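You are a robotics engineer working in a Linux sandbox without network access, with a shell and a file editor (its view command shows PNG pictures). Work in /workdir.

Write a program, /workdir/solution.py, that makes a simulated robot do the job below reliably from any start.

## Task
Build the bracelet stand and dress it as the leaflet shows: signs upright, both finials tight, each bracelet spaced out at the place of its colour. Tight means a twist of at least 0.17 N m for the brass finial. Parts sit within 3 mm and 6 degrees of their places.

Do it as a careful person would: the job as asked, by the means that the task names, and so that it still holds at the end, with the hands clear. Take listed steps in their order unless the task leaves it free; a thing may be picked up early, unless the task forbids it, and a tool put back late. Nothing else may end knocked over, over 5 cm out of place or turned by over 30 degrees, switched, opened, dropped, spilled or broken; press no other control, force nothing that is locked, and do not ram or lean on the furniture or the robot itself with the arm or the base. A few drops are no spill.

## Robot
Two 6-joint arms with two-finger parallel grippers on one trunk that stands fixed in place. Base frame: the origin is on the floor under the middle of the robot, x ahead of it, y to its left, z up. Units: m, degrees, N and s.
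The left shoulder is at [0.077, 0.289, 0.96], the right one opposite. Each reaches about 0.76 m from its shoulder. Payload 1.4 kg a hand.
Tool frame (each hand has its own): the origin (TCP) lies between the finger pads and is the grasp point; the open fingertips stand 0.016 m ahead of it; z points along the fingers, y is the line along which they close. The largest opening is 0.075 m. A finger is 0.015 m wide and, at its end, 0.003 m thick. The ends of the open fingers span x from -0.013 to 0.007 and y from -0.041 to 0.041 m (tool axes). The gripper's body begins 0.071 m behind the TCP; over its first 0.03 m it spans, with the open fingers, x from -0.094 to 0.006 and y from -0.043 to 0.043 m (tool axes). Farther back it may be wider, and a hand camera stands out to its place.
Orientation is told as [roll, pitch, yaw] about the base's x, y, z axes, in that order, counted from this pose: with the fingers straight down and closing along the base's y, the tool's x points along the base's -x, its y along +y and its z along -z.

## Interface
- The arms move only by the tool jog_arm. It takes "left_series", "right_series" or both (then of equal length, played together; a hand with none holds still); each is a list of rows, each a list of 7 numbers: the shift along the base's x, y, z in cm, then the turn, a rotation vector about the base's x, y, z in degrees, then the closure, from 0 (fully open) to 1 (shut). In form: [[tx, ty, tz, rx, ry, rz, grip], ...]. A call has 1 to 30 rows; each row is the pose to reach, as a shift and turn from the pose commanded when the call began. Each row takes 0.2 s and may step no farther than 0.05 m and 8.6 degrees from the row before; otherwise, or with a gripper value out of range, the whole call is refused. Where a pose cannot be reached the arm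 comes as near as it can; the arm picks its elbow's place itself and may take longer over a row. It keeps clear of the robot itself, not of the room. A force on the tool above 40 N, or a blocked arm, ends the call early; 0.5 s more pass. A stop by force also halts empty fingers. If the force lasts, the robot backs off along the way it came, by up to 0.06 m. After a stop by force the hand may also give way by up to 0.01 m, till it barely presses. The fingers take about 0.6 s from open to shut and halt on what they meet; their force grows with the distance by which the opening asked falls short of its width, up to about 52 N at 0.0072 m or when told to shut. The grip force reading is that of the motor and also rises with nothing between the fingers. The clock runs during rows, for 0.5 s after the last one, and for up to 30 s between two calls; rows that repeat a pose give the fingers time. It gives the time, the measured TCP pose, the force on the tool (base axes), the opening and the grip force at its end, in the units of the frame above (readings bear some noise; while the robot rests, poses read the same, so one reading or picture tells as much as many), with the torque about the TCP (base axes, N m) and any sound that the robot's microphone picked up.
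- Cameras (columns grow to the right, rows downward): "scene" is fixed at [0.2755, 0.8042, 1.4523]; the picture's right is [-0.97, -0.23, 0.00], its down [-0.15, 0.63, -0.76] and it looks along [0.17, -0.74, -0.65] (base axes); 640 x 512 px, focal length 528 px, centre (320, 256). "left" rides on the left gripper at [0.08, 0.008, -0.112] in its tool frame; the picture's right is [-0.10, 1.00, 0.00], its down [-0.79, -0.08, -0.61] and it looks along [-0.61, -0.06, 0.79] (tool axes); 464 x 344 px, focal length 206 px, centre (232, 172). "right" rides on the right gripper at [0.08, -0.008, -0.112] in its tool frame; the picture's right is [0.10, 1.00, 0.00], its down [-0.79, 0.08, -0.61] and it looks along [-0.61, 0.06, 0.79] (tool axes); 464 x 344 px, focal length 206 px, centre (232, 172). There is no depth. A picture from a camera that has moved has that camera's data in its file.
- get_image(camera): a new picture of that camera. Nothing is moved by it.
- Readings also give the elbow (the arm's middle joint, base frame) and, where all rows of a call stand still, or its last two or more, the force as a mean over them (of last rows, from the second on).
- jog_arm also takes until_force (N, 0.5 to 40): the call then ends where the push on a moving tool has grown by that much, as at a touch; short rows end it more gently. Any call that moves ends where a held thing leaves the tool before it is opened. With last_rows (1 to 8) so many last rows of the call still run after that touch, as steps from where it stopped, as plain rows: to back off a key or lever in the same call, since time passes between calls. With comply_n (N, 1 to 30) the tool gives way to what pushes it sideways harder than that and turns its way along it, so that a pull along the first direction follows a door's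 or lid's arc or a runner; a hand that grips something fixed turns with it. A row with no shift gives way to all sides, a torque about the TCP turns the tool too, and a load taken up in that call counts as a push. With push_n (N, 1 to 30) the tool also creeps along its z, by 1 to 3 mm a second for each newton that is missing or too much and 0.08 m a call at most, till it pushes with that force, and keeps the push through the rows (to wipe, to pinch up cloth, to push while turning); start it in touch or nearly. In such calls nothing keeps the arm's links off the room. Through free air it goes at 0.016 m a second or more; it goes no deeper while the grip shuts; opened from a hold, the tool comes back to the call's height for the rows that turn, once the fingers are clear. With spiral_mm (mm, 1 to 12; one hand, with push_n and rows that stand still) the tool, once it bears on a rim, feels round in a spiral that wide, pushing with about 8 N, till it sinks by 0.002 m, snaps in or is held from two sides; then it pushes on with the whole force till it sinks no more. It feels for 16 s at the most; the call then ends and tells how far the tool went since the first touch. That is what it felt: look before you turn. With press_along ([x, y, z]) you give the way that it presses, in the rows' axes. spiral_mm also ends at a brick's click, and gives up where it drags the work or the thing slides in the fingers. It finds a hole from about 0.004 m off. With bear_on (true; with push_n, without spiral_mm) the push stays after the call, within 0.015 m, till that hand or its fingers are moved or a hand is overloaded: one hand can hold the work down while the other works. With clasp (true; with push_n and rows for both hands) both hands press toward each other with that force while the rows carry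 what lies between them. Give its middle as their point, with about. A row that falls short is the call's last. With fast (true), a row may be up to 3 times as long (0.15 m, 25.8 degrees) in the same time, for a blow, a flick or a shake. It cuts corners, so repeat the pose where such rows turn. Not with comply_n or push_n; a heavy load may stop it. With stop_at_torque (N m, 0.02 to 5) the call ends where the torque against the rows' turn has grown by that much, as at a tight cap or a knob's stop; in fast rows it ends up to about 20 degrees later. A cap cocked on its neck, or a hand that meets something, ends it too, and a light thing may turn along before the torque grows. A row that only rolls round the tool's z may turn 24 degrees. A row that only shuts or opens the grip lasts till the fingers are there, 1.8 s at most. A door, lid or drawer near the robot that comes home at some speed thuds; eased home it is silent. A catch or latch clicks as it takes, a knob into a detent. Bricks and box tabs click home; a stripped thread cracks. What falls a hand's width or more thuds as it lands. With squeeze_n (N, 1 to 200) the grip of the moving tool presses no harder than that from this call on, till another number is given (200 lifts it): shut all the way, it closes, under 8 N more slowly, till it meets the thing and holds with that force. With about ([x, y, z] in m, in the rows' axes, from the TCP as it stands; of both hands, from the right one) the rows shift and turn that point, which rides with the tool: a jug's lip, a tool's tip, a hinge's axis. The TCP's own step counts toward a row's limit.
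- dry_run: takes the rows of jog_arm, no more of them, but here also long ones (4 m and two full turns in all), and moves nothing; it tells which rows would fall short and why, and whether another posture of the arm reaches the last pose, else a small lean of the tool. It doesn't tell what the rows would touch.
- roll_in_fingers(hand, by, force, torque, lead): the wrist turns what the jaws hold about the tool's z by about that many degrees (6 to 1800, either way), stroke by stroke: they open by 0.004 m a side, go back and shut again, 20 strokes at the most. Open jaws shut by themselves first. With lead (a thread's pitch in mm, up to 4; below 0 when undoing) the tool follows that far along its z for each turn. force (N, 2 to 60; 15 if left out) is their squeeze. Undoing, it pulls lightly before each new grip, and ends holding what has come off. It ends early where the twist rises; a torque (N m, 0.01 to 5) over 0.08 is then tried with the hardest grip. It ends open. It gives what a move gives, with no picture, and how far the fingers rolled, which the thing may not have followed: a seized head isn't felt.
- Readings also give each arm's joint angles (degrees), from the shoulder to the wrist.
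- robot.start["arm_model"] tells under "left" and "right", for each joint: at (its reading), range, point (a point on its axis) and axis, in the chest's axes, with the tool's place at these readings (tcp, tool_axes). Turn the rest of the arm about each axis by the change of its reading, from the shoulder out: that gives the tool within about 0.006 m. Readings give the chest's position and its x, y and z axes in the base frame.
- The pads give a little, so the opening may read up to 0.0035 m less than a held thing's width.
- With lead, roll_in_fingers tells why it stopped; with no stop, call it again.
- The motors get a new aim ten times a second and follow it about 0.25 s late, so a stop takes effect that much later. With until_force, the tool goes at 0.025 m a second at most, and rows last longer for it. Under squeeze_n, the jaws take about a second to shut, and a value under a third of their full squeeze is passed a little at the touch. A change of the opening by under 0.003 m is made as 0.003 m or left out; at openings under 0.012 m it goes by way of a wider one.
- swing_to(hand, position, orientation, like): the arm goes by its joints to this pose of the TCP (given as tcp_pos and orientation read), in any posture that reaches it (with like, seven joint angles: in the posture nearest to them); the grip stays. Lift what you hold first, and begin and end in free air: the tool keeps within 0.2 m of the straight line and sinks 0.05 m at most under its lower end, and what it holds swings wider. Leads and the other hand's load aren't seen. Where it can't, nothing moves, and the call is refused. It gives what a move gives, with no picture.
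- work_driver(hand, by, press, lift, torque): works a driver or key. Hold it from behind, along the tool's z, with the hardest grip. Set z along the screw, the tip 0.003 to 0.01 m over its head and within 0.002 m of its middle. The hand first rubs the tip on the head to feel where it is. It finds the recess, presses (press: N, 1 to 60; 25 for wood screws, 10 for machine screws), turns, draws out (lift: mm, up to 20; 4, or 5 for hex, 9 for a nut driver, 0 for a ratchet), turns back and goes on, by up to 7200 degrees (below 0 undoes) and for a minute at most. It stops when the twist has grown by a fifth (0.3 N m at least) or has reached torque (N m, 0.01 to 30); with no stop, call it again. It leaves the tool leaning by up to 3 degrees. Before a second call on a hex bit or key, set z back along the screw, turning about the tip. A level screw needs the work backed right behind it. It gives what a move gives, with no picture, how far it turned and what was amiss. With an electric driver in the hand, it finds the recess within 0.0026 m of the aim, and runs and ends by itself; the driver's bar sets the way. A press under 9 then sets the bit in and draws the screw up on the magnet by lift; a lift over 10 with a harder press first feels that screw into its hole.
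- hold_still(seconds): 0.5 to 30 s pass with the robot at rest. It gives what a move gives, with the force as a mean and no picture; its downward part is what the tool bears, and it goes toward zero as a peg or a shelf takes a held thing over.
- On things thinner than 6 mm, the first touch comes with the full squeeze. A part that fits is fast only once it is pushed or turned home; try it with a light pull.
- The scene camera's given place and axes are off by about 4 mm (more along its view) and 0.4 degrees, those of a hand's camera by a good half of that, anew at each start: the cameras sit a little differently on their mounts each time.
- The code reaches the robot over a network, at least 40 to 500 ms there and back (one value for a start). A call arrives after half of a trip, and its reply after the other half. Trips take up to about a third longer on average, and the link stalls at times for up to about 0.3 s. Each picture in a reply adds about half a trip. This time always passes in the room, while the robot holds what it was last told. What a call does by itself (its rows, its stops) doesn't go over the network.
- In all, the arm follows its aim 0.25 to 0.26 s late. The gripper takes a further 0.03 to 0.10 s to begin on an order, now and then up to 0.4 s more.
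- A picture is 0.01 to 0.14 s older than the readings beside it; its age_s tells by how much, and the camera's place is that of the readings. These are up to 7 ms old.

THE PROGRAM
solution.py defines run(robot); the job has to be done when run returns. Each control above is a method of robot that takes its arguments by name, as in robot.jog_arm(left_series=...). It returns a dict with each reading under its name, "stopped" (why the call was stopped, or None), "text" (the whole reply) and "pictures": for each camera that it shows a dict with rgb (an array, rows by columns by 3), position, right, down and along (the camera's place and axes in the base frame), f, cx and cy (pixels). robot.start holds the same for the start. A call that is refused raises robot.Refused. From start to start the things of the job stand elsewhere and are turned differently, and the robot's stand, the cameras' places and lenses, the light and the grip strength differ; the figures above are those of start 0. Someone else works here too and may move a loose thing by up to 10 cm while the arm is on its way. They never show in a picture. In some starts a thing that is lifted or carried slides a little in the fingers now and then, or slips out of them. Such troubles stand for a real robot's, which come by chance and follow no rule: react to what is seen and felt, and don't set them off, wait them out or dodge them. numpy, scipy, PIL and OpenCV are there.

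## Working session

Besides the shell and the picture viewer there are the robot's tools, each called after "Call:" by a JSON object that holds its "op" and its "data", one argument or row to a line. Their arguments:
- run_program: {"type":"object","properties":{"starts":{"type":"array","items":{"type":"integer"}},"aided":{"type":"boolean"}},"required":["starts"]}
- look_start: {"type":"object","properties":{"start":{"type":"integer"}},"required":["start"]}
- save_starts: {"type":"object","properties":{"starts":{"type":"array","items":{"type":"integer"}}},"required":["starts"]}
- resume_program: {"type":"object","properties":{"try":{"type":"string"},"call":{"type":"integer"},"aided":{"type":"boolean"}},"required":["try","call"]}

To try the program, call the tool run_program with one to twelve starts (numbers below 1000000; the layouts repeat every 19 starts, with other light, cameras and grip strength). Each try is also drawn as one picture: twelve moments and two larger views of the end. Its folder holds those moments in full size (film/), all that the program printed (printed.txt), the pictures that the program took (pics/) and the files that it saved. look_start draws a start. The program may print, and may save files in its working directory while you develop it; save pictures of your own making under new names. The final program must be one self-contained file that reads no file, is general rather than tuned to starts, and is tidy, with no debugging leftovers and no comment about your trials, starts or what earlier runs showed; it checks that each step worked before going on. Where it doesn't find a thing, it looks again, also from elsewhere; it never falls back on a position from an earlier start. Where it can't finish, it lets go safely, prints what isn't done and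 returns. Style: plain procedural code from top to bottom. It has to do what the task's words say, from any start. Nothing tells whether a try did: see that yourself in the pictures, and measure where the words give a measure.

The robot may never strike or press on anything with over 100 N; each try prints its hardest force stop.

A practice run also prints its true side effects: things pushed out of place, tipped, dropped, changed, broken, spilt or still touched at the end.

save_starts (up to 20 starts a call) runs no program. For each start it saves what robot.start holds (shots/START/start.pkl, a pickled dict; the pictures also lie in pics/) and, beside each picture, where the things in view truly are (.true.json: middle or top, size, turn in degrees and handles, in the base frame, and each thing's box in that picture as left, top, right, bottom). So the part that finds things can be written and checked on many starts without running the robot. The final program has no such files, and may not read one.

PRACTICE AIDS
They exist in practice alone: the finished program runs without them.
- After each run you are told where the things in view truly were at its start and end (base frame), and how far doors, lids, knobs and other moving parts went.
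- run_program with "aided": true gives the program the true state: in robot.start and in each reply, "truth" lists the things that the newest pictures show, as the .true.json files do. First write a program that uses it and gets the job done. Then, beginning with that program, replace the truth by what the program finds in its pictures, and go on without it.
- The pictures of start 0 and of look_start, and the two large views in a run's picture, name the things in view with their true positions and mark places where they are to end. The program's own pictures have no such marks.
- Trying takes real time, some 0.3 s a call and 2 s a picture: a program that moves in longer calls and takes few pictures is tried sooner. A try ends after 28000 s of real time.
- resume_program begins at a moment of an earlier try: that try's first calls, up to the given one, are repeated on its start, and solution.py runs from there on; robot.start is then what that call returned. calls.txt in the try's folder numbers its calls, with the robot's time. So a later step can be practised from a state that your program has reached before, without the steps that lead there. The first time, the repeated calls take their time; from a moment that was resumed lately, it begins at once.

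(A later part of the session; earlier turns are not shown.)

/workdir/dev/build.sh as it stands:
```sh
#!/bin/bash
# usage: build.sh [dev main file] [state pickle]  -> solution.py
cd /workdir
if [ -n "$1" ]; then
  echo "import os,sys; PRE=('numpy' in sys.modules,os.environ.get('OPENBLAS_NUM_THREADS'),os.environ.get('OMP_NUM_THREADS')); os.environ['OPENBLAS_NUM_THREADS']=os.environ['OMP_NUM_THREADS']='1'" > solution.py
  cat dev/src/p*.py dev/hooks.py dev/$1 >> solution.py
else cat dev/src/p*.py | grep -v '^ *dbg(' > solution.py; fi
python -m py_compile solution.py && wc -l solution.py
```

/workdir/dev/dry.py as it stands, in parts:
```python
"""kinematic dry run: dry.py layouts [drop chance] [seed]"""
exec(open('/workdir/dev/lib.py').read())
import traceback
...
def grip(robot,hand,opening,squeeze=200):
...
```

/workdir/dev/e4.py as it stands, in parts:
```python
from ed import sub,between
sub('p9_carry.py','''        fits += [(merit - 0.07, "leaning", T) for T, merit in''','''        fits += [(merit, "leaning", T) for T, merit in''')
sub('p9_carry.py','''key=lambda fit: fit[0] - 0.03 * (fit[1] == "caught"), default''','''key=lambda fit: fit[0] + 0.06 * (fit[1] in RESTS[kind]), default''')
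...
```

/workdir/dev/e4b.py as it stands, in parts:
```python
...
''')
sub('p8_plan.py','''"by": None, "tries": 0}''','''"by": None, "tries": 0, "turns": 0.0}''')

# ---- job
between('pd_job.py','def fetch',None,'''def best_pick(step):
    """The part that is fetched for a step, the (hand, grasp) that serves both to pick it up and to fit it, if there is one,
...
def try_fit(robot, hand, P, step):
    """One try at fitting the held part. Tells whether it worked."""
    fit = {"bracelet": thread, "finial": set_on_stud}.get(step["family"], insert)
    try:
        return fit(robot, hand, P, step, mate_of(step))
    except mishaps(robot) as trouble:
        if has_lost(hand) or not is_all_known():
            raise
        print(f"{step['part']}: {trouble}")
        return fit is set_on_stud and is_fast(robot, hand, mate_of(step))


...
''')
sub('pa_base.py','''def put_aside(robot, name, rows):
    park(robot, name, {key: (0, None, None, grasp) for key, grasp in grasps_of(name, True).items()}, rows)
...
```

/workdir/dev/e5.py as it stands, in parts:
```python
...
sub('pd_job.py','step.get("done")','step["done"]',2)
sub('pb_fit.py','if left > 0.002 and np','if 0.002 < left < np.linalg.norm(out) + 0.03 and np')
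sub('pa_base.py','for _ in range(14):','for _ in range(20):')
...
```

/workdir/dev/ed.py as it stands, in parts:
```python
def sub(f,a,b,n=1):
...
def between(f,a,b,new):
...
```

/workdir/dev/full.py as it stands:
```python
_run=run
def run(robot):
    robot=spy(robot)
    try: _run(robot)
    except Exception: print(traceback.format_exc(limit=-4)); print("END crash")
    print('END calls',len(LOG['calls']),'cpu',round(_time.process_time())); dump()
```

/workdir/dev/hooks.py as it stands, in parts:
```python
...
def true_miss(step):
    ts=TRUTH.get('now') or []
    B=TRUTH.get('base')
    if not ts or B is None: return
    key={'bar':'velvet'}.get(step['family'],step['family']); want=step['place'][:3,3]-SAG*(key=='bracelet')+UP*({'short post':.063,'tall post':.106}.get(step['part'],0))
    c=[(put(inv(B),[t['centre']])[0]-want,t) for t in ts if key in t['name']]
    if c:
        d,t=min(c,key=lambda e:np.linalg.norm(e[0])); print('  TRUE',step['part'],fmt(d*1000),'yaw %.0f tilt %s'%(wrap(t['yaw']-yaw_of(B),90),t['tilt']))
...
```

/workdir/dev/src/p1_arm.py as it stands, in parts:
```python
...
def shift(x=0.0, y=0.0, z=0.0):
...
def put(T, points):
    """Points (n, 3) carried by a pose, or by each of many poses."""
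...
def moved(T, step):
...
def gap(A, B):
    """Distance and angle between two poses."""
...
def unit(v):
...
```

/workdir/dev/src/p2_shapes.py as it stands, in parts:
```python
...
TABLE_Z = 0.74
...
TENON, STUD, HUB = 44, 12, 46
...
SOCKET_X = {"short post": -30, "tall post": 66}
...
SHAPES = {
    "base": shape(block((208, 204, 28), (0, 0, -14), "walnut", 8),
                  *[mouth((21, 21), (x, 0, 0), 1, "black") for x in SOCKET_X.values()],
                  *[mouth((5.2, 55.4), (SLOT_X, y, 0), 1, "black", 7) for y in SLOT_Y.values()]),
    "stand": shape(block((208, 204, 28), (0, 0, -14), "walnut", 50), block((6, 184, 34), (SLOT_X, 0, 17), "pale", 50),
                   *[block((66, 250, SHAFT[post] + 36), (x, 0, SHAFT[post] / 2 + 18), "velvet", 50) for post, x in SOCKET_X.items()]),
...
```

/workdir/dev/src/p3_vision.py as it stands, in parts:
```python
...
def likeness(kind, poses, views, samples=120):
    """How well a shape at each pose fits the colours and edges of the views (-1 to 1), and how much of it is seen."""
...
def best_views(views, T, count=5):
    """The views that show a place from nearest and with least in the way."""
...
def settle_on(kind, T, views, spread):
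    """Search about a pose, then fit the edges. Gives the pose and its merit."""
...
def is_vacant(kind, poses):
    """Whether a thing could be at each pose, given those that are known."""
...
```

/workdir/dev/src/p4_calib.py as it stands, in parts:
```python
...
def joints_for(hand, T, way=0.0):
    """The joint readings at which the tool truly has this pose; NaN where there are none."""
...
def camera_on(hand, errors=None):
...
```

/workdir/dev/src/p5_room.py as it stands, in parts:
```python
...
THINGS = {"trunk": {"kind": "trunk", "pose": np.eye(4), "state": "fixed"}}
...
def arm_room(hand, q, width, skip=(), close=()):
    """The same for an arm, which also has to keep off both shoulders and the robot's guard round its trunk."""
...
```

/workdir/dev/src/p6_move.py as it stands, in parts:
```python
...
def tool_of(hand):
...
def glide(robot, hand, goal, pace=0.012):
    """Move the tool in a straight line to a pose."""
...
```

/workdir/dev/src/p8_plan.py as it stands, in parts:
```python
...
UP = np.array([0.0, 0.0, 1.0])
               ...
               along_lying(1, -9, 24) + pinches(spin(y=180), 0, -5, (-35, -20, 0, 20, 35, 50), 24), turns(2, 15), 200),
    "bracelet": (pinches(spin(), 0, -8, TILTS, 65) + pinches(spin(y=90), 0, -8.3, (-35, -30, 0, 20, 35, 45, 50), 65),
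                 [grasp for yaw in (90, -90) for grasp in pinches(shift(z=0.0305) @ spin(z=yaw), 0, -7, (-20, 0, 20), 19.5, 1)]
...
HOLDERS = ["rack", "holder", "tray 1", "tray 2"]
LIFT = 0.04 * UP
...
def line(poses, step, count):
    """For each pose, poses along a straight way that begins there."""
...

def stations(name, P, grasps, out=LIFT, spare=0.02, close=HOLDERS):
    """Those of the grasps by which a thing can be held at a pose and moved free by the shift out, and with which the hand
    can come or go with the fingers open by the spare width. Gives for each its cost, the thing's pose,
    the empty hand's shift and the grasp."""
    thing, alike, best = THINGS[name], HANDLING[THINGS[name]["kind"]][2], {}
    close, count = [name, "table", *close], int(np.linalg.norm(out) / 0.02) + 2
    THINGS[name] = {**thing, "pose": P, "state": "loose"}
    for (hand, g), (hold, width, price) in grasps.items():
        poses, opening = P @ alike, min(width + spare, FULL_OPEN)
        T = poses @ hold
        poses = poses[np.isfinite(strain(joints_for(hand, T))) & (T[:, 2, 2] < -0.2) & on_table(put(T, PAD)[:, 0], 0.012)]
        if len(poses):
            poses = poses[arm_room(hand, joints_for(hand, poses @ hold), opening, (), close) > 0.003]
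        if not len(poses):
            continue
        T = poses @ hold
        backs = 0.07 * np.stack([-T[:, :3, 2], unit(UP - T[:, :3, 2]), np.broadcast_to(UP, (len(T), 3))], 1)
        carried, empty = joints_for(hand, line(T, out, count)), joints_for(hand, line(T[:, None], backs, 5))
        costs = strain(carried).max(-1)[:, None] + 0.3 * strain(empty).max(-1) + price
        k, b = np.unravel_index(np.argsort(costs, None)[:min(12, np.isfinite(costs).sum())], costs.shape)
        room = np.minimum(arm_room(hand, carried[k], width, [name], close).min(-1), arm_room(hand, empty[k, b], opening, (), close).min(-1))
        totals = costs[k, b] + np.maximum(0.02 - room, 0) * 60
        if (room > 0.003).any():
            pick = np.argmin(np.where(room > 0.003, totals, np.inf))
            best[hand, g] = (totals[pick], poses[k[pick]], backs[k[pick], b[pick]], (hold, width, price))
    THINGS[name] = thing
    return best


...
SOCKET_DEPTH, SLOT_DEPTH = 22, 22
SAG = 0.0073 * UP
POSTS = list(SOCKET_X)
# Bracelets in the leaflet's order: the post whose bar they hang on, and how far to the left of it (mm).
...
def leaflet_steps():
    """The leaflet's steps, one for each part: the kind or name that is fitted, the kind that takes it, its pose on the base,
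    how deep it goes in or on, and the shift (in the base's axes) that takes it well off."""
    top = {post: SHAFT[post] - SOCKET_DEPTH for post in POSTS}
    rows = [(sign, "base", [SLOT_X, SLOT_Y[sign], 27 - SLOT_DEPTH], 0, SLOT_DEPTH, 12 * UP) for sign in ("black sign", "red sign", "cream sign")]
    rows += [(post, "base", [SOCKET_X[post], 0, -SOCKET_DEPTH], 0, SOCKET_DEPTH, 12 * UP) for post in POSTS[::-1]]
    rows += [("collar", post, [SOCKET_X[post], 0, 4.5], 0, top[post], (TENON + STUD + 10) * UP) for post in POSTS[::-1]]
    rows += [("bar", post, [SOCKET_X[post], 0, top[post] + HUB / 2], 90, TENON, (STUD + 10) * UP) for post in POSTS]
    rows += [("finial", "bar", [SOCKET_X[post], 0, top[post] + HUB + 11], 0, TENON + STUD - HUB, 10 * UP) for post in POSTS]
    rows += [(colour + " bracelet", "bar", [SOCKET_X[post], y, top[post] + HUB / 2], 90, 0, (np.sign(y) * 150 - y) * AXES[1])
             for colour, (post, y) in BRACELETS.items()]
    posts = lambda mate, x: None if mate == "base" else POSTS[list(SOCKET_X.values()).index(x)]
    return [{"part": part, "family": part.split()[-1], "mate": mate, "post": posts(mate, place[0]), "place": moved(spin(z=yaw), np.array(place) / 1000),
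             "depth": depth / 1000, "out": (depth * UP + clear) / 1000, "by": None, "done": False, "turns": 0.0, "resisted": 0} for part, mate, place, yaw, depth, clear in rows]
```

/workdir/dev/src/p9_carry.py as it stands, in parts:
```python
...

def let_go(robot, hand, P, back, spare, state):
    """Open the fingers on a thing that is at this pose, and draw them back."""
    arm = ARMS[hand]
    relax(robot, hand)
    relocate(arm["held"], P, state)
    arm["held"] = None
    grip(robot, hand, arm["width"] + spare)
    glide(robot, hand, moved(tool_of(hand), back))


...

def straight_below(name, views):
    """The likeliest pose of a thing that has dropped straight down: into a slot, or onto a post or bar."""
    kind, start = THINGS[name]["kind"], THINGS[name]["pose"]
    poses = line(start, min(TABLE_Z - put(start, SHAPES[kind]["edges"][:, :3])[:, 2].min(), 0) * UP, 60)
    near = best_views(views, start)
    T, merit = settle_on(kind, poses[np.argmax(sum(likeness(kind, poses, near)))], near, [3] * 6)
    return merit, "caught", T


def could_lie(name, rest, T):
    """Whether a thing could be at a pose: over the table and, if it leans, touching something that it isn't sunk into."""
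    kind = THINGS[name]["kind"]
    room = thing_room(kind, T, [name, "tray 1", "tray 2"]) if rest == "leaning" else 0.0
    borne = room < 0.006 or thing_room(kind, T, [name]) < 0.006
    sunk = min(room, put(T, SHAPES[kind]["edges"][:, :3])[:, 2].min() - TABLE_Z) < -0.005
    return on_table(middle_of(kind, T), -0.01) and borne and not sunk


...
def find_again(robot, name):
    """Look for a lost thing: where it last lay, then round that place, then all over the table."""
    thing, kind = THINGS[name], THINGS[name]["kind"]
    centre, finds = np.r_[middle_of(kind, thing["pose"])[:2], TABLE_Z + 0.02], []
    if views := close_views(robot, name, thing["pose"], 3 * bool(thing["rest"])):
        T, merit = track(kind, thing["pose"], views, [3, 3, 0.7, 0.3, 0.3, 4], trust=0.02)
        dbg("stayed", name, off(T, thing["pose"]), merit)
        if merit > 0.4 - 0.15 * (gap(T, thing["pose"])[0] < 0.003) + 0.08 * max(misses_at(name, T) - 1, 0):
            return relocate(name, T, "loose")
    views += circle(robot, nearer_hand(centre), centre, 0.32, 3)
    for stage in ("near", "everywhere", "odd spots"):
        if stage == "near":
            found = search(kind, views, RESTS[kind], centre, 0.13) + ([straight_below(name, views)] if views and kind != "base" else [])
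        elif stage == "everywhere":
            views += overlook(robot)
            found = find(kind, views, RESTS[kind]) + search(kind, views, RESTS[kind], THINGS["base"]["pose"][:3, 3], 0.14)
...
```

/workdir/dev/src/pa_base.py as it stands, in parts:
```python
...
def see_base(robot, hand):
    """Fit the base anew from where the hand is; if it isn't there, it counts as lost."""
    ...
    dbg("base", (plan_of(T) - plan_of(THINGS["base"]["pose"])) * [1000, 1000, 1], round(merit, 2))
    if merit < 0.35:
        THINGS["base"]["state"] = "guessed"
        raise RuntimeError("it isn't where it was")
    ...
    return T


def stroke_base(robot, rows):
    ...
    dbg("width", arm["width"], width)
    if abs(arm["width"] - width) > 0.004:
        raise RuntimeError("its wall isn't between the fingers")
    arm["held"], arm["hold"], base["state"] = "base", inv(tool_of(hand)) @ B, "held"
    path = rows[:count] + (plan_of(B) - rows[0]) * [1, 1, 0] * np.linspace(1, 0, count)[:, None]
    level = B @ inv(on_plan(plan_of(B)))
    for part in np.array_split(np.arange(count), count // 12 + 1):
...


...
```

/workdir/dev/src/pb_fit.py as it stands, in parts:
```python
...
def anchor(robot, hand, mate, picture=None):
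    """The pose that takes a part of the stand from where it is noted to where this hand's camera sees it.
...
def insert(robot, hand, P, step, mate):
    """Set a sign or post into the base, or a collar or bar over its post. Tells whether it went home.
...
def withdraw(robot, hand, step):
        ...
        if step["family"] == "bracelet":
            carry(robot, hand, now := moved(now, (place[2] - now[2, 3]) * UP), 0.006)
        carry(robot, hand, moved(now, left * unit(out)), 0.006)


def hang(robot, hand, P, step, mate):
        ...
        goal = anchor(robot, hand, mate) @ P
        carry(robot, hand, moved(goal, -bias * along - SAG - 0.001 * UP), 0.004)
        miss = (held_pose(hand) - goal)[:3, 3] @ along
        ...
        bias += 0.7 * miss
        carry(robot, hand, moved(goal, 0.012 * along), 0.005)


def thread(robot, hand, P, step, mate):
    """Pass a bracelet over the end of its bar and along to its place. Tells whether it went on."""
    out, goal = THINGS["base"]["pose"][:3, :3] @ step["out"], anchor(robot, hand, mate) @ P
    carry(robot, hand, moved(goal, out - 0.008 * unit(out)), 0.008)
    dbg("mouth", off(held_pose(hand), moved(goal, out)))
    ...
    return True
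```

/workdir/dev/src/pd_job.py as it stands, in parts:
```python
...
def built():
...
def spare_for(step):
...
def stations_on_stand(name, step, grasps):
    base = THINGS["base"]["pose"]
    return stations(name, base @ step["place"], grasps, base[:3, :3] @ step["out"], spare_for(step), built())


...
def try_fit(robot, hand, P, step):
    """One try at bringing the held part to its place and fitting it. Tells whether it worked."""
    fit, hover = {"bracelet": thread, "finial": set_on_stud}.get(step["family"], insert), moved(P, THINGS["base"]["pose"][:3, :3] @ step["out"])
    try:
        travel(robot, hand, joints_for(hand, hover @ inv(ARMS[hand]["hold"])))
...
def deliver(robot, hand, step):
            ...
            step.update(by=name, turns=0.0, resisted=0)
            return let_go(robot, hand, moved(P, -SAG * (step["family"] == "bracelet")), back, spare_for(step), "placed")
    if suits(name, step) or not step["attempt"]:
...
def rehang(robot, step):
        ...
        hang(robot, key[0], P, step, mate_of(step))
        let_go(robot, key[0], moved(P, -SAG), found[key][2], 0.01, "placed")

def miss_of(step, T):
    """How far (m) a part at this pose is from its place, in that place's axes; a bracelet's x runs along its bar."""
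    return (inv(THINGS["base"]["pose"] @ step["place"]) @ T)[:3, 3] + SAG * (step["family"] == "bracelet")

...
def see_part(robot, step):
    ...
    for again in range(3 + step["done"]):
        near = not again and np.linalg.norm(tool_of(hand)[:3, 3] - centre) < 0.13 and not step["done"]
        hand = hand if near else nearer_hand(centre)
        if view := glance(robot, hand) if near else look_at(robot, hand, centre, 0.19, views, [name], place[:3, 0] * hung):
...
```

```bash
cd /workdir/dev; export OMP_NUM_THREADS=1 OPENBLAS_NUM_THREADS=1; cat > /tmp/e.py <<'EOF'
import sys; sys.path.insert(0,'/workdir/dev')
from ed import *
# bracelets: the place is the hanging pose
sub('p8_plan.py','''SAG = 0.0073 * UP
''','''# A bracelet hangs this much below the middle of its bar.
SAG = 0.0073 * UP
''')
sub('p8_plan.py','''    rows += [(colour + " bracelet", "bar", [SOCKET_X[post], y, top[post] + HUB / 2], 90,''','''    rows += [(colour + " bracelet", "bar", [SOCKET_X[post], y, top[post] + HUB / 2 - 1000 * SAG[2]], 90,''')
sub('pb_fit.py','''moved(goal, -bias * along - SAG - 0.001 * UP)''','''moved(goal, -bias * along - 0.001 * UP)''')
sub('pb_fit.py','''moved(goal, 0.012 * along), 0.005)''','''moved(goal, 0.012 * along + SAG), 0.005)''')
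sub('pb_fit.py','''    out, goal = THINGS["base"]["pose"][:3, :3] @ step["out"], anchor(robot, hand, mate) @ P
''','''    out, goal = THINGS["base"]["pose"][:3, :3] @ step["out"], moved(anchor(robot, hand, mate) @ P, SAG)
''')
sub('pb_fit.py','''moved(now, (place[2] - now[2, 3]) * UP), 0.006)''','''moved(now, SAG + (place[2] - now[2, 3]) * UP), 0.006)''')
sub('pd_job.py','''let_go(robot, hand, moved(P, -SAG * (step["family"] == "bracelet")), back,''','''let_go(robot, hand, P, back,''')
sub('pd_job.py','''let_go(robot, key[0], moved(P, -SAG), found''','''let_go(robot, key[0], P, found''')
sub('pd_job.py',''' @ T)[:3, 3] + SAG * (step["family"] == "bracelet")''',''' @ T)[:3, 3]''')
sub('/workdir/dev/hooks.py',"-SAG*(key=='bracelet')","")
sub('pd_job.py','''    fit, hover = {"bracelet": thread, "finial": set_on_stud}.get(step["family"], insert), moved(P, THINGS["base"]["pose"][:3, :3] @ step["out"])
''','''    fit = {"bracelet": thread, "finial": set_on_stud}.get(step["family"], insert)
    hover = moved(P, THINGS["base"]["pose"][:3, :3] @ step["out"] + SAG * (fit is thread))
''')
sub('pd_job.py','''    base = THINGS["base"]["pose"]
    return stations(name, base @ step["place"], grasps, base[:3, :3] @ step["out"], spare_for(step), built())
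''','''    base, close = THINGS["base"]["pose"], [] if step["family"] == "bracelet" else built()
    return stations(name, base @ step["place"], grasps, base[:3, :3] @ step["out"], spare_for(step), close, 0.012)
''')
sub('p8_plan.py','''spare=0.02, close=HOLDERS):''','''spare=0.02, close=HOLDERS, give=0.0):''')
sub('p8_plan.py','''    can come or go with the fingers open by the spare width. Gives for each its cost, the thing's pose,
    the empty hand's shift and the grasp."""''','''    can come or go with the fingers open by the spare width. To press, the arm is aimed lower by its give.
    Gives for each its cost, the thing's pose, the empty hand's shift and the grasp."""''')
sub('p8_plan.py','''        if not len(poses):
            continue
''','''        if len(poses) and give:
            poses = poses[arm_room(hand, joints_for(hand, moved(poses @ hold, -give * UP)), width, ["table", *THINGS]) > 0.003]
        if not len(poses):
            continue
''')
sub('p8_plan.py','(-35, -30, 0, 20, 35, 45, 50), 65)','(-40, -35, -30, 0, 20, 35, 45, 50), 65)')
# the check of a bracelet looks across its bar
sub('pd_job.py','''        near = not again and np.linalg.norm(tool_of(hand)[:3, 3] - centre) < 0.13 and not step["done"]
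''','''        across = abs(unit((tool_of(hand) @ camera_on(hand))[:3, 3] - centre) @ place[:3, 0]) < 0.65 or not hung
        near = across and not again and not step["done"] and np.linalg.norm(tool_of(hand)[:3, 3] - centre) < 0.13
''')
between('p9_carry.py','def straight_below(','def could_lie(','''def caught(name, views):
    """The likeliest pose of a thing that has dropped straight into a slot or onto a post, or that hangs somewhere on a bar."""
    kind, start = THINGS[name]["kind"], THINGS[name]["pose"]
    poses = line(start, min(TABLE_Z - put(start, SHAPES[kind]["edges"][:, :3])[:, 2].min(), 0) * UP, 60)
    for bar in [THINGS[other]["pose"] for other in built() if THINGS[other]["kind"] == "bar" and kind == "bracelet"]:
        hanging = line(moved(bar @ shift(x=-0.122), -SAG), 0.244 * bar[:3, 0], 123)
        poses = np.vstack([poses, hanging[is_vacant(kind, hanging)]])
    T = poses[np.argmax(sum(likeness(kind, poses, best_views(views, start, 8))))]
    T, merit = settle_on(kind, T, best_views(views, T), [3] * 6)
    return merit, "caught", T


''')
sub('p9_carry.py','straight_below(','caught(',2)
sub('p9_carry.py','''        if merit > 0.4 - 0.15 * (gap(T, thing["pose"])[0] < 0.003) + 0.08''','''        if merit > 0.4 + 0.25 * (kind == "base") - 0.15 * (gap(T, thing["pose"])[0] < 0.003) + 0.08''')
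sub('pa_base.py','if merit < 0.35:','if merit < 0.5:')
sub('pa_base.py','''    if abs(arm["width"] - width) > 0.004:
        raise''','''    if abs(arm["width"] - width) > 0.004:
        base["state"] = "guessed"
        grip(robot, hand, width + 0.016)
        glide(robot, hand, moved(B @ G, LIFT))
        raise''')
EOF
python /tmp/e.py; (python dry.py "[0,1,2,3,4,5,6,7,8]" > /tmp/d1.txt 2>&1 &) ; timeout 570 python dry.py "[9,10,11,12,13,14,15,16,17,18]" > /tmp/d2.txt 2>&1; cat /tmp/d1.txt /tmp/d2.txt | sed 's/+blac +red +crea/S/; s/+tall +shor//; s/turn[0-9]* //g; s/slide([^)]*)/sl/g'
```

```text
0 ok 44s S sl park(collar 1 upright)  +coll +coll +bar +bar +fini +fini +yell park(teal lying) +teal +purp +oran +whit +red park(blue lying) +blue +gree
1 ok 63s sl park(purple lying) sl S  park(collar 1 upright) +coll +coll +bar +bar +fini +fini +yell park(teal lying) +teal +purp +oran +whit +red +blue +gree
2 ok 54s sl sl S  park(collar 1 upright) +coll +coll +bar +bar +fini +fini +yell +teal +purp +oran +whit +red +blue +gree
3 ok 69s sl park(bar 2 upright) park(purple lying) S sl  +coll push(collar 2 [-126.   34.]) +coll +bar +bar +fini +fini +yell +teal park(purple upright) +purp +oran +whit +red +blue +gree
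4 ok 48s sl park(teal lying) S  +coll +coll +bar +bar +fini +fini +yell +teal park(purple upright) +purp +oran +whit +red +blue +gree
5 ok 42s sl S  +coll +coll +bar +bar +fini +fini +yell +teal +purp +oran +whit +red +blue +gree
6 ok 80s sl park(bar 2 upright) sl S sl park(purple lying) push(tray 2 [  3. -35.])  +coll park(collar 2 upright) +coll park(teal upright) +bar +bar +fini +fini +yell +teal +purp +oran +whit +red +blue +gree
7 ok 59s S sl park(purple lying) park(teal lying)  +coll +coll +bar +bar +fini +fini +yell park(teal upright) +teal +purp +oran +whit +red +blue +gree
8 ok 63s sl park(bar 1 upright) sl S sl park(purple lying)  +coll +coll +bar +bar +fini +fini +yell +teal +purp +oran +whit +red +blue park(green lying) +gree
9 ok 64s sl S  +coll +coll +bar +bar +fini +fini park(yellow upright) +yell park(teal upright) +teal +purp +oran +whit +red +blue park(green upright) +gree
10 ok 59s S sl park(teal lying)  +coll +coll +bar park(bar 2 upright) +bar +fini +fini park(yellow upright) +yell +teal +purp +oran park(white lying) +whit +red +blue +gree
11 ok 66s sl sl S sl park(purple lying)  +coll +coll +bar +bar +fini +fini +yell +teal +purp park(orange None) ->upright +oran +whit +red +blue +gree
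12 ok 75s sl park(bar 1 upright) S sl park(purple lying)  push(collar 1 [-48. -13.]) +coll push(collar 2 [-13.  48.]) +coll park(white upright) +bar +bar +fini +fini +yell +teal +purp +oran +whit +red park(blue lying) +blue +gree
13 ok 53s sl sl S sl  +coll +coll +bar park(bar 2 upright) +bar +fini +fini park(yellow upright) +yell +teal park(purple lying) +purp +oran +whit +red +blue +gree
14 ok 51s S sl  +coll +coll +bar +bar +fini +fini +yell park(teal lying) +teal +purp +oran park(white lying) +whit +red +blue +gree
15 ok 54s sl S  +coll +coll +bar +bar +fini +fini +yell park(teal lying) +teal +purp +oran +whit +red +blue +gree
16 ok 68s sl S sl park(purple lying)  +coll +coll +bar park(bar 2 upright) +bar +fini +fini park(yellow upright) +yell +teal park(purple upright) +purp park(orange lying) +oran +whit +red +blue +gree
17 ok 46s sl S sl  push(collar 1 [ 34. 126.]) +coll +coll park(purple lying) +bar +bar +fini +fini +yell +teal +purp +oran +whit +red +blue +gree
```

```bash
cd /workdir/dev; tail -1 /tmp/d2.txt | cut -c1-60; ./build.sh full.py
```

```text
17 ok 46s slide(472,0 {}) +blac +red +crea slide(404,0 {}) +
2773 solution.py
```

Call:
{"op": "run_program", "data": {
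  "starts": [21,22,23,24,32,33,37],
  "aided": true
}}

```text
start 21: the program ran to its end; ended at 673 s after 215 calls; force stops 0; side effects: none; picture: runs/058_start21/film.png
truly, at the start (base frame, m): weighted stand base middle [0.457, -0.031, 0.754], turned 83.0 degrees; short oak post middle [0.505, 0.2, 0.809], turned -90.0 degrees; square brass collar middle [0.694, 0.235, 0.744], turned -108.0 degrees; velvet bar middle [0.627, 0.359, 0.763], turned -171.0 degrees; tall oak post middle [0.505, 0.26, 0.852], turned -90.0 degrees; square brass collar middle [0.547, 0.467, 0.744], turned -67.0 degrees; velvet bar middle [0.402, -0.306, 0.763], turned -90.0 degrees; sign plate middle [0.51, -0.245, 0.773], turned -90.0 degrees; sign plate middle [0.55, -0.245, 0.773], turned -90.0 degrees; sign plate middle [0.47, -0.245, 0.773], turned -90.0 degrees; wide laced bracelet middle [0.346, -0.324, 0.772], turned 0.0 degrees; wide laced bracelet middle [0.337, 0.153, 0.75], turned -175.0 degrees; wide laced bracelet middle [0.377, 0.34, 0.778], turned -86.0 degrees; wide laced bracelet middle [0.26, -0.148, 0.75], turned 33.0 degrees; wide laced bracelet middle [0.242, 0.155, 0.75], turned 82.0 degrees; wide laced bracelet middle [0.24, 0.404, 0.75], turned 161.0 degrees
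truly, at the end (base frame, m): weighted stand base middle [0.457, -0.031, 0.754], turned 83.0 degrees; short oak post middle [0.505, 0.2, 0.809], turned -90.0 degrees; square brass collar middle [0.694, 0.235, 0.744], turned -108.0 degrees; velvet bar middle [0.627, 0.359, 0.763], turned -171.0 degrees; tall oak post middle [0.505, 0.26, 0.852], turned -90.0 degrees; square brass collar middle [0.547, 0.467, 0.744], turned -67.0 degrees; velvet bar middle [0.402, -0.306, 0.763], turned -90.0 degrees; sign plate middle [0.51, -0.245, 0.773], turned -90.0 degrees; sign plate middle [0.55, -0.245, 0.773], turned -90.0 degrees; sign plate middle [0.47, -0.245, 0.773], turned -90.0 degrees; wide laced bracelet middle [0.346, -0.324, 0.772], turned 0.0 degrees; wide laced bracelet middle [0.337, 0.153, 0.75], turned -175.0 degrees; wide laced bracelet middle [0.377, 0.34, 0.778], turned -86.0 degrees; wide laced bracelet middle [0.26, -0.148, 0.75], turned 33.0 degrees; wide laced bracelet middle [0.242, 0.155, 0.75], turned 82.0 degrees; wide laced bracelet middle [0.24, 0.404, 0.75], turned 161.0 degrees
Not done: black sign, red sign, cream sign, tall post, short post, collar, collar, bar, bar, finial, finial, yellow bracelet, teal bracelet, purple bracelet, orange bracelet, white bracelet, red bracelet, blue bracelet, green bracelet
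END calls 215 cpu 143

start 22: the program ran to its end; ended at 465 s after 156 calls; force stops 0; side effects: none; picture: runs/058_start22/film.png
truly, at the start (base frame, m): weighted stand base middle [0.553, 0.125, 0.754], turned 0.0 degrees; short oak post middle [0.605, 0.35, 0.809], turned -90.0 degrees; square brass collar middle [0.724, 0.613, 0.744], turned 103.0 degrees; velvet bar middle [0.424, 0.28, 0.763], turned 0.0 degrees; tall oak post middle [0.605, 0.41, 0.852], turned -90.0 degrees; square brass collar middle [0.652, 0.275, 0.744], turned 32.0 degrees; velvet bar middle [0.492, -0.127, 0.763], turned -91.0 degrees; sign plate middle [0.61, -0.095, 0.773], turned -90.0 degrees; sign plate middle [0.65, -0.095, 0.773], turned -90.0 degrees; sign plate middle [0.57, -0.095, 0.773], turned -90.0 degrees; wide laced bracelet middle [0.385, -0.174, 0.778], turned -90.0 degrees; wide laced bracelet middle [0.362, 0.362, 0.778], turned -92.0 degrees; wide laced bracelet middle [0.537, 0.439, 0.772], turned 26.0 degrees; wide laced bracelet middle [0.355, 0.064, 0.75], turned 12.0 degrees; wide laced bracelet middle [0.363, 0.409, 0.778], turned -92.0 degrees; wide laced bracelet middle [0.438, 0.598, 0.75], turned 164.0 degrees
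truly, at the end (base frame, m): weighted stand base middle [0.553, 0.125, 0.754], turned 0.0 degrees; short oak post middle [0.605, 0.35, 0.809], turned -90.0 degrees; square brass collar middle [0.724, 0.613, 0.744], turned 103.0 degrees; velvet bar middle [0.424, 0.28, 0.763], turned 0.0 degrees; tall oak post middle [0.605, 0.41, 0.852], turned -90.0 degrees; square brass collar middle [0.652, 0.275, 0.744], turned 32.0 degrees; velvet bar middle [0.492, -0.127, 0.763], turned -91.0 degrees; sign plate middle [0.61, -0.095, 0.773], turned -90.0 degrees; sign plate middle [0.65, -0.095, 0.773], turned -90.0 degrees; sign plate middle [0.57, -0.095, 0.773], turned -90.0 degrees; wide laced bracelet middle [0.362, 0.362, 0.778], turned -92.0 degrees; wide laced bracelet middle [0.537, 0.439, 0.772], turned 26.0 degrees; wide laced bracelet middle [0.363, 0.409, 0.778], turned -92.0 degrees; wide laced bracelet middle [0.438, 0.598, 0.75], turned 164.0 degrees; brass finial middle [0.56, -0.251, 0.751], turned 28.0 degrees; brass finial middle [0.473, -0.337, 0.751], turned 41.0 degrees
Not done: black sign, red sign, cream sign, tall post, short post, collar, collar, bar, bar, finial, finial, yellow bracelet, teal bracelet, purple bracelet, orange bracelet, white bracelet, red bracelet, blue bracelet, green bracelet
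END calls 156 cpu 78

start 23: the program ran to its end; ended at 2612 s after 1017 calls; force stops 0; side effects: none; picture: runs/058_start23/film.png
truly, at the start (base frame, m): weighted stand base middle [0.47, 0.049, 0.754], turned -180.0 degrees; short oak post middle [0.505, 0.25, 0.809], turned -90.0 degrees; square brass collar middle [0.689, 0.288, 0.744], turned 63.0 degrees; velvet bar middle [0.42, 0.368, 0.763], turned -107.0 degrees; tall oak post middle [0.505, 0.31, 0.852], turned -90.0 degrees; square brass collar middle [0.602, 0.448, 0.744], turned 89.0 degrees; velvet bar middle [0.361, -0.432, 0.763], turned -165.0 degrees; sign plate middle [0.51, -0.195, 0.773], turned -90.0 degrees; sign plate middle [0.55, -0.195, 0.773], turned -90.0 degrees; sign plate middle [0.47, -0.195, 0.773], turned -90.0 degrees; wide laced bracelet middle [0.364, -0.248, 0.75], turned 36.0 degrees; wide laced bracelet middle [0.291, 0.091, 0.75], turned -140.0 degrees; wide laced bracelet middle [0.262, 0.41, 0.778], turned -95.0 degrees; wide laced bracelet middle [0.253, -0.088, 0.75], turned -84.0 degrees; wide laced bracelet middle [0.258, 0.362, 0.778], turned -95.0 degrees; wide laced bracelet middle [0.266, 0.458, 0.778], turned -95.0 degrees
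truly, at the end (base frame, m): weighted stand base middle [0.377, 0.011, 0.754], turned -91.0 degrees; square brass collar middle [0.443, 0.01, 0.772], turned -1.0 degrees; velvet bar middle [0.347, 0.012, 0.84], turned 89.0 degrees; tall oak post middle [0.444, 0.01, 0.852], turned -91.0 degrees; velvet bar middle [0.444, 0.01, 0.925], turned -91.0 degrees; wide laced bracelet middle [0.349, 0.057, 0.833], turned 89.0 degrees; wide laced bracelet middle [0.345, -0.033, 0.833], turned 89.0 degrees; wide laced bracelet middle [0.346, -0.078, 0.833], turned 89.0 degrees; wide laced bracelet middle [0.446, 0.101, 0.918], turned 89.0 degrees; wide laced bracelet middle [0.446, 0.055, 0.918], turned 89.0 degrees; wide laced bracelet middle [0.443, -0.036, 0.918], turned -91.0 degrees; wide laced bracelet middle [0.442, -0.081, 0.918], turned -91.0 degrees; brass finial middle [0.347, 0.012, 0.873], turned 69.0 degrees; brass finial middle [0.444, 0.01, 0.958], turned 146.0 degrees; bangle tray middle [0.26, 0.386, 0.748], turned -95.0 degrees; bangle tray middle [0.284, -0.25, 0.748], turned -91.0 degrees
The stand is built and dressed.
END calls 1017 cpu 157

start 24: the program ran to its end; ended at 2752 s after 1084 calls; force stops 0; side effects: none; picture: runs/058_start24/film.png
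truly, at the start (base frame, m): weighted stand base middle [0.41, 0.049, 0.754], turned 122.0 degrees; short oak post middle [0.505, 0.25, 0.809], turned -90.0 degrees; square brass collar middle [0.649, 0.455, 0.744], turned -122.0 degrees; velvet bar middle [0.367, 0.341, 0.763], turned -87.0 degrees; tall oak post middle [0.505, 0.31, 0.852], turned -90.0 degrees; square brass collar middle [0.435, 0.439, 0.744], turned -6.0 degrees; velvet bar middle [0.399, -0.253, 0.763], turned -88.0 degrees; sign plate middle [0.51, -0.195, 0.773], turned -90.0 degrees; sign plate middle [0.55, -0.195, 0.773], turned -90.0 degrees; sign plate middle [0.47, -0.195, 0.773], turned -90.0 degrees; wide laced bracelet middle [0.291, -0.278, 0.778], turned -90.0 degrees; wide laced bracelet middle [0.258, 0.242, 0.778], turned -88.0 degrees; wide laced bracelet middle [0.254, 0.338, 0.778], turned -88.0 degrees; wide laced bracelet middle [0.291, -0.182, 0.778], turned -90.0 degrees; wide laced bracelet middle [0.256, 0.29, 0.778], turned -88.0 degrees; wide laced bracelet middle [0.307, 0.541, 0.75], turned -140.0 degrees
truly, at the end (base frame, m): weighted stand base middle [0.368, 0.008, 0.754], turned -91.0 degrees; square brass collar middle [0.434, 0.007, 0.772], turned 179.0 degrees; velvet bar middle [0.434, 0.007, 0.925], turned 88.0 degrees; tall oak post middle [0.434, 0.007, 0.852], turned -92.0 degrees; square brass collar middle [0.338, 0.009, 0.772], turned -91.0 degrees; velvet bar middle [0.338, 0.008, 0.84], turned -91.0 degrees; sign plate middle [0.283, 0.074, 0.773], turned -90.0 degrees; sign plate middle [0.282, 0.009, 0.773], turned -91.0 degrees; sign plate middle [0.282, -0.054, 0.773], turned -91.0 degrees; wide laced bracelet middle [0.34, 0.098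, 0.833], turned -91.0 degrees; wide laced bracelet middle [0.339, 0.052, 0.833], turned -91.0 degrees; wide laced bracelet middle [0.338, -0.037, 0.833], turned 89.0 degrees; wide laced bracelet middle [0.337, -0.08, 0.833], turned -91.0 degrees; wide laced bracelet middle [0.438, 0.096, 0.918], turned -91.0 degrees; wide laced bracelet middle [0.436, 0.051, 0.918], turned 88.0 degrees; wide laced bracelet middle [0.433, -0.038, 0.918], turned -92.0 degrees
The stand is built and dressed.
END calls 1084 cpu 153

start 32: the program ran to its end; ended at 3007 s after 1220 calls; force stops 0; side effects: none; picture: runs/058_start32/film.png
truly, at the start (base frame, m): weighted stand base middle [0.398, 0.117, 0.754], turned 104.0 degrees; short oak post middle [0.555, 0.3, 0.809], turned -90.0 degrees; square brass collar middle [0.725, 0.489, 0.744], turned -170.0 degrees; velvet bar middle [0.643, 0.275, 0.763], turned -97.0 degrees; tall oak post middle [0.555, 0.36, 0.852], turned -90.0 degrees; square brass collar middle [0.482, 0.308, 0.744], turned 173.0 degrees; velvet bar middle [0.444, -0.348, 0.763], turned -73.0 degrees; sign plate middle [0.56, -0.145, 0.773], turned -90.0 degrees; sign plate middle [0.6, -0.145, 0.773], turned -90.0 degrees; sign plate middle [0.52, -0.145, 0.773], turned -90.0 degrees; wide laced bracelet middle [0.326, -0.207, 0.778], turned -92.0 degrees; wide laced bracelet middle [0.41, 0.319, 0.75], turned -15.0 degrees; wide laced bracelet middle [0.458, 0.42, 0.75], turned 91.0 degrees; wide laced bracelet middle [0.441, -0.107, 0.75], turned 97.0 degrees; wide laced bracelet middle [0.263, 0.407, 0.75], turned -179.0 degrees; wide laced bracelet middle [0.31, 0.581, 0.75], turned 10.0 degrees
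truly, at the end (base frame, m): weighted stand base middle [0.377, 0.041, 0.754], turned -91.0 degrees; square brass collar middle [0.443, 0.039, 0.772], turned 89.0 degrees; velvet bar middle [0.443, 0.04, 0.925], turned -91.0 degrees; tall oak post middle [0.443, 0.04, 0.852], turned -91.0 degrees; square brass collar middle [0.347, 0.041, 0.772], turned 89.0 degrees; velvet bar middle [0.347, 0.041, 0.84], turned 89.0 degrees; sign plate middle [0.292, 0.106, 0.773], turned -91.0 degrees; sign plate middle [0.292, 0.042, 0.773], turned -91.0 degrees; sign plate middle [0.29, -0.022, 0.773], turned -92.0 degrees; wide laced bracelet middle [0.35, 0.131, 0.833], turned -91.0 degrees; wide laced bracelet middle [0.35, 0.085, 0.833], turned 89.0 degrees; wide laced bracelet middle [0.348, -0.002, 0.833], turned 89.0 degrees; wide laced bracelet middle [0.347, -0.049, 0.833], turned -91.0 degrees; wide laced bracelet middle [0.445, 0.131, 0.918], turned 85.0 degrees; wide laced bracelet middle [0.444, 0.086, 0.918], turned 89.0 degrees; wide laced bracelet middle [0.442, -0.004, 0.918], turned -91.0 degrees
The stand is built and dressed.
END calls 1220 cpu 166

start 33: the program ran to its end; ended at 2760 s after 1110 calls; force stops 0; side effects: none; picture: runs/058_start33/film.png
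truly, at the start (base frame, m): weighted stand base middle [0.462, -0.028, 0.754], turned -93.0 degrees; short oak post middle [0.505, 0.2, 0.809], turned -90.0 degrees; square brass collar middle [0.527, 0.123, 0.744], turned 81.0 degrees; velvet bar middle [0.414, 0.377, 0.763], turned -92.0 degrees; tall oak post middle [0.505, 0.26, 0.852], turned -90.0 degrees; square brass collar middle [0.617, 0.362, 0.744], turned 33.0 degrees; velvet bar middle [0.382, -0.334, 0.763], turned -91.0 degrees; sign plate middle [0.51, -0.245, 0.773], turned -90.0 degrees; sign plate middle [0.55, -0.245, 0.773], turned -90.0 degrees; sign plate middle [0.47, -0.245, 0.773], turned -90.0 degrees; wide laced bracelet middle [0.285, -0.324, 0.778], turned -90.0 degrees; wide laced bracelet middle [0.259, 0.051, 0.75], turned 97.0 degrees; wide laced bracelet middle [0.298, 0.337, 0.778], turned -88.0 degrees; wide laced bracelet middle [0.251, -0.077, 0.75], turned 101.0 degrees; wide laced bracelet middle [0.417, 0.146, 0.75], turned 131.0 degrees; wide laced bracelet middle [0.297, 0.385, 0.778], turned -88.0 degrees
truly, at the end (base frame, m): weighted stand base middle [0.416, -0.01, 0.754], turned -91.0 degrees; square brass collar middle [0.386, -0.01, 0.772], turned 88.0 degrees; velvet bar middle [0.386, -0.01, 0.84], turned 90.0 degrees; tall oak post middle [0.482, -0.011, 0.852], turned -92.0 degrees; square brass collar middle [0.481, -0.011, 0.772], turned -1.0 degrees; velvet bar middle [0.481, -0.011, 0.925], turned 88.0 degrees; sign plate middle [0.329, -0.074, 0.773], turned -91.0 degrees; wide laced bracelet middle [0.386, 0.08, 0.833], turned 90.0 degrees; wide laced bracelet middle [0.385, 0.036, 0.833], turned 90.0 degrees; wide laced bracelet middle [0.387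, -0.057, 0.833], turned 90.0 degrees; wide laced bracelet middle [0.385, -0.101, 0.833], turned -90.0 degrees; wide laced bracelet middle [0.484, 0.08, 0.918], turned 87.0 degrees; wide laced bracelet middle [0.484, 0.036, 0.918], turned 88.0 degrees; wide laced bracelet middle [0.481, -0.056, 0.918], turned -91.0 degrees; wide laced bracelet middle [0.477, -0.1, 0.918], turned 89.0 degrees; brass finial middle [0.386, -0.01, 0.873], turned 175.0 degrees
The stand is built and dressed.
END calls 1110 cpu 166

start 37: the program ran to its end; ended at 2440 s after 944 calls; force stops 0; side effects: none; picture: runs/058_start37/film.png
truly, at the start (base frame, m): weighted stand base middle [0.386, 0.06, 0.754], turned -15.0 degrees; short oak post middle [0.555, 0.25, 0.809], turned -90.0 degrees; square brass collar middle [0.698, 0.395, 0.744], turned -1.0 degrees; velvet bar middle [0.463, 0.364, 0.763], turned -92.0 degrees; tall oak post middle [0.555, 0.31, 0.852], turned -90.0 degrees; square brass collar middle [0.663, 0.233, 0.744], turned -162.0 degrees; velvet bar middle [0.423, -0.312, 0.763], turned 95.0 degrees; sign plate middle [0.56, -0.195, 0.773], turned -90.0 degrees; sign plate middle [0.6, -0.195, 0.773], turned -90.0 degrees; sign plate middle [0.52, -0.195, 0.773], turned -90.0 degrees; wide laced bracelet middle [0.314, -0.321, 0.778], turned -101.0 degrees; wide laced bracelet middle [0.363, 0.236, 0.772], turned 170.0 degrees; wide laced bracelet middle [0.338, 0.347, 0.778], turned -102.0 degrees; wide laced bracelet middle [0.353, -0.121, 0.75], turned 31.0 degrees; wide laced bracelet middle [0.328, 0.3, 0.778], turned -102.0 degrees; wide laced bracelet middle [0.382, 0.55, 0.75], turned 95.0 degrees
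truly, at the end (base frame, m): weighted stand base middle [0.368, 0.027, 0.754], turned -90.0 degrees; square brass collar middle [0.434, 0.027, 0.772], turned -90.0 degrees; velvet bar middle [0.338, 0.027, 0.84], turned 91.0 degrees; tall oak post middle [0.434, 0.027, 0.852], turned -92.0 degrees; square brass collar middle [0.338, 0.027, 0.772], turned 89.0 degrees; velvet bar middle [0.434, 0.027, 0.925], turned -91.0 degrees; sign plate middle [0.283, 0.091, 0.773], turned -90.0 degrees; sign plate middle [0.282, 0.027, 0.773], turned -90.0 degrees; sign plate middle [0.282, -0.037, 0.773], turned -90.0 degrees; wide laced bracelet middle [0.336, 0.116, 0.833], turned -89.0 degrees; wide laced bracelet middle [0.337, 0.072, 0.833], turned 89.0 degrees; wide laced bracelet middle [0.339, -0.018, 0.833], turned 91.0 degrees; wide laced bracelet middle [0.338, -0.065, 0.833], turned -91.0 degrees; wide laced bracelet middle [0.436, 0.118, 0.918], turned 90.0 degrees; wide laced bracelet middle [0.436, 0.073, 0.918], turned 90.0 degrees; wide laced bracelet middle [0.433, -0.018, 0.918], turned -91.0 degrees
The stand is built and dressed.
END calls 944 cpu 126
```

```bash
cd /workdir; ls runs | tail -12; echo; tail -40 runs/058_start21/dbg.txt; echo ------; cat runs/058_start21/printed.txt | tail; echo; tail -40 runs/058_start22/dbg.txt; echo -----; cat runs/058_start22/printed.txt | tail
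```

```text
057_start18
057_start4
057_start6
057_start7
057_start8
058_start21
058_start22
058_start23
058_start24
058_start32
058_start33
058_start37

not found: bracelet 7
Not done: black sign, red sign, cream sign, tall post, short post, collar, collar, bar, bar, finial, finial, yellow bracelet, teal bracelet, purple bracelet, orange bracelet, white bracelet, red bracelet, blue bracelet, green bracelet
END calls 215 cpu 143
------
Not done: black sign, red sign, cream sign, tall post, short post, collar, collar, bar, bar, finial, finial, yellow bracelet, teal bracelet, purple bracelet, orange bracelet, white bracelet, red bracelet, blue bracelet, green bracelet
END calls 215 cpu 143

not found: tall post
Not done: black sign, red sign, cream sign, tall post, short post, collar, collar, bar, bar, finial, finial, yellow bracelet, teal bracelet, purple bracelet, orange bracelet, white bracelet, red bracelet, blue bracelet, green bracelet
END calls 156 cpu 78
-----
Not done: black sign, red sign, cream sign, tall post, short post, collar, collar, bar, bar, finial, finial, yellow bracelet, teal bracelet, purple bracelet, orange bracelet, white bracelet, red bracelet, blue bracelet, green bracelet
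END calls 156 cpu 78
```

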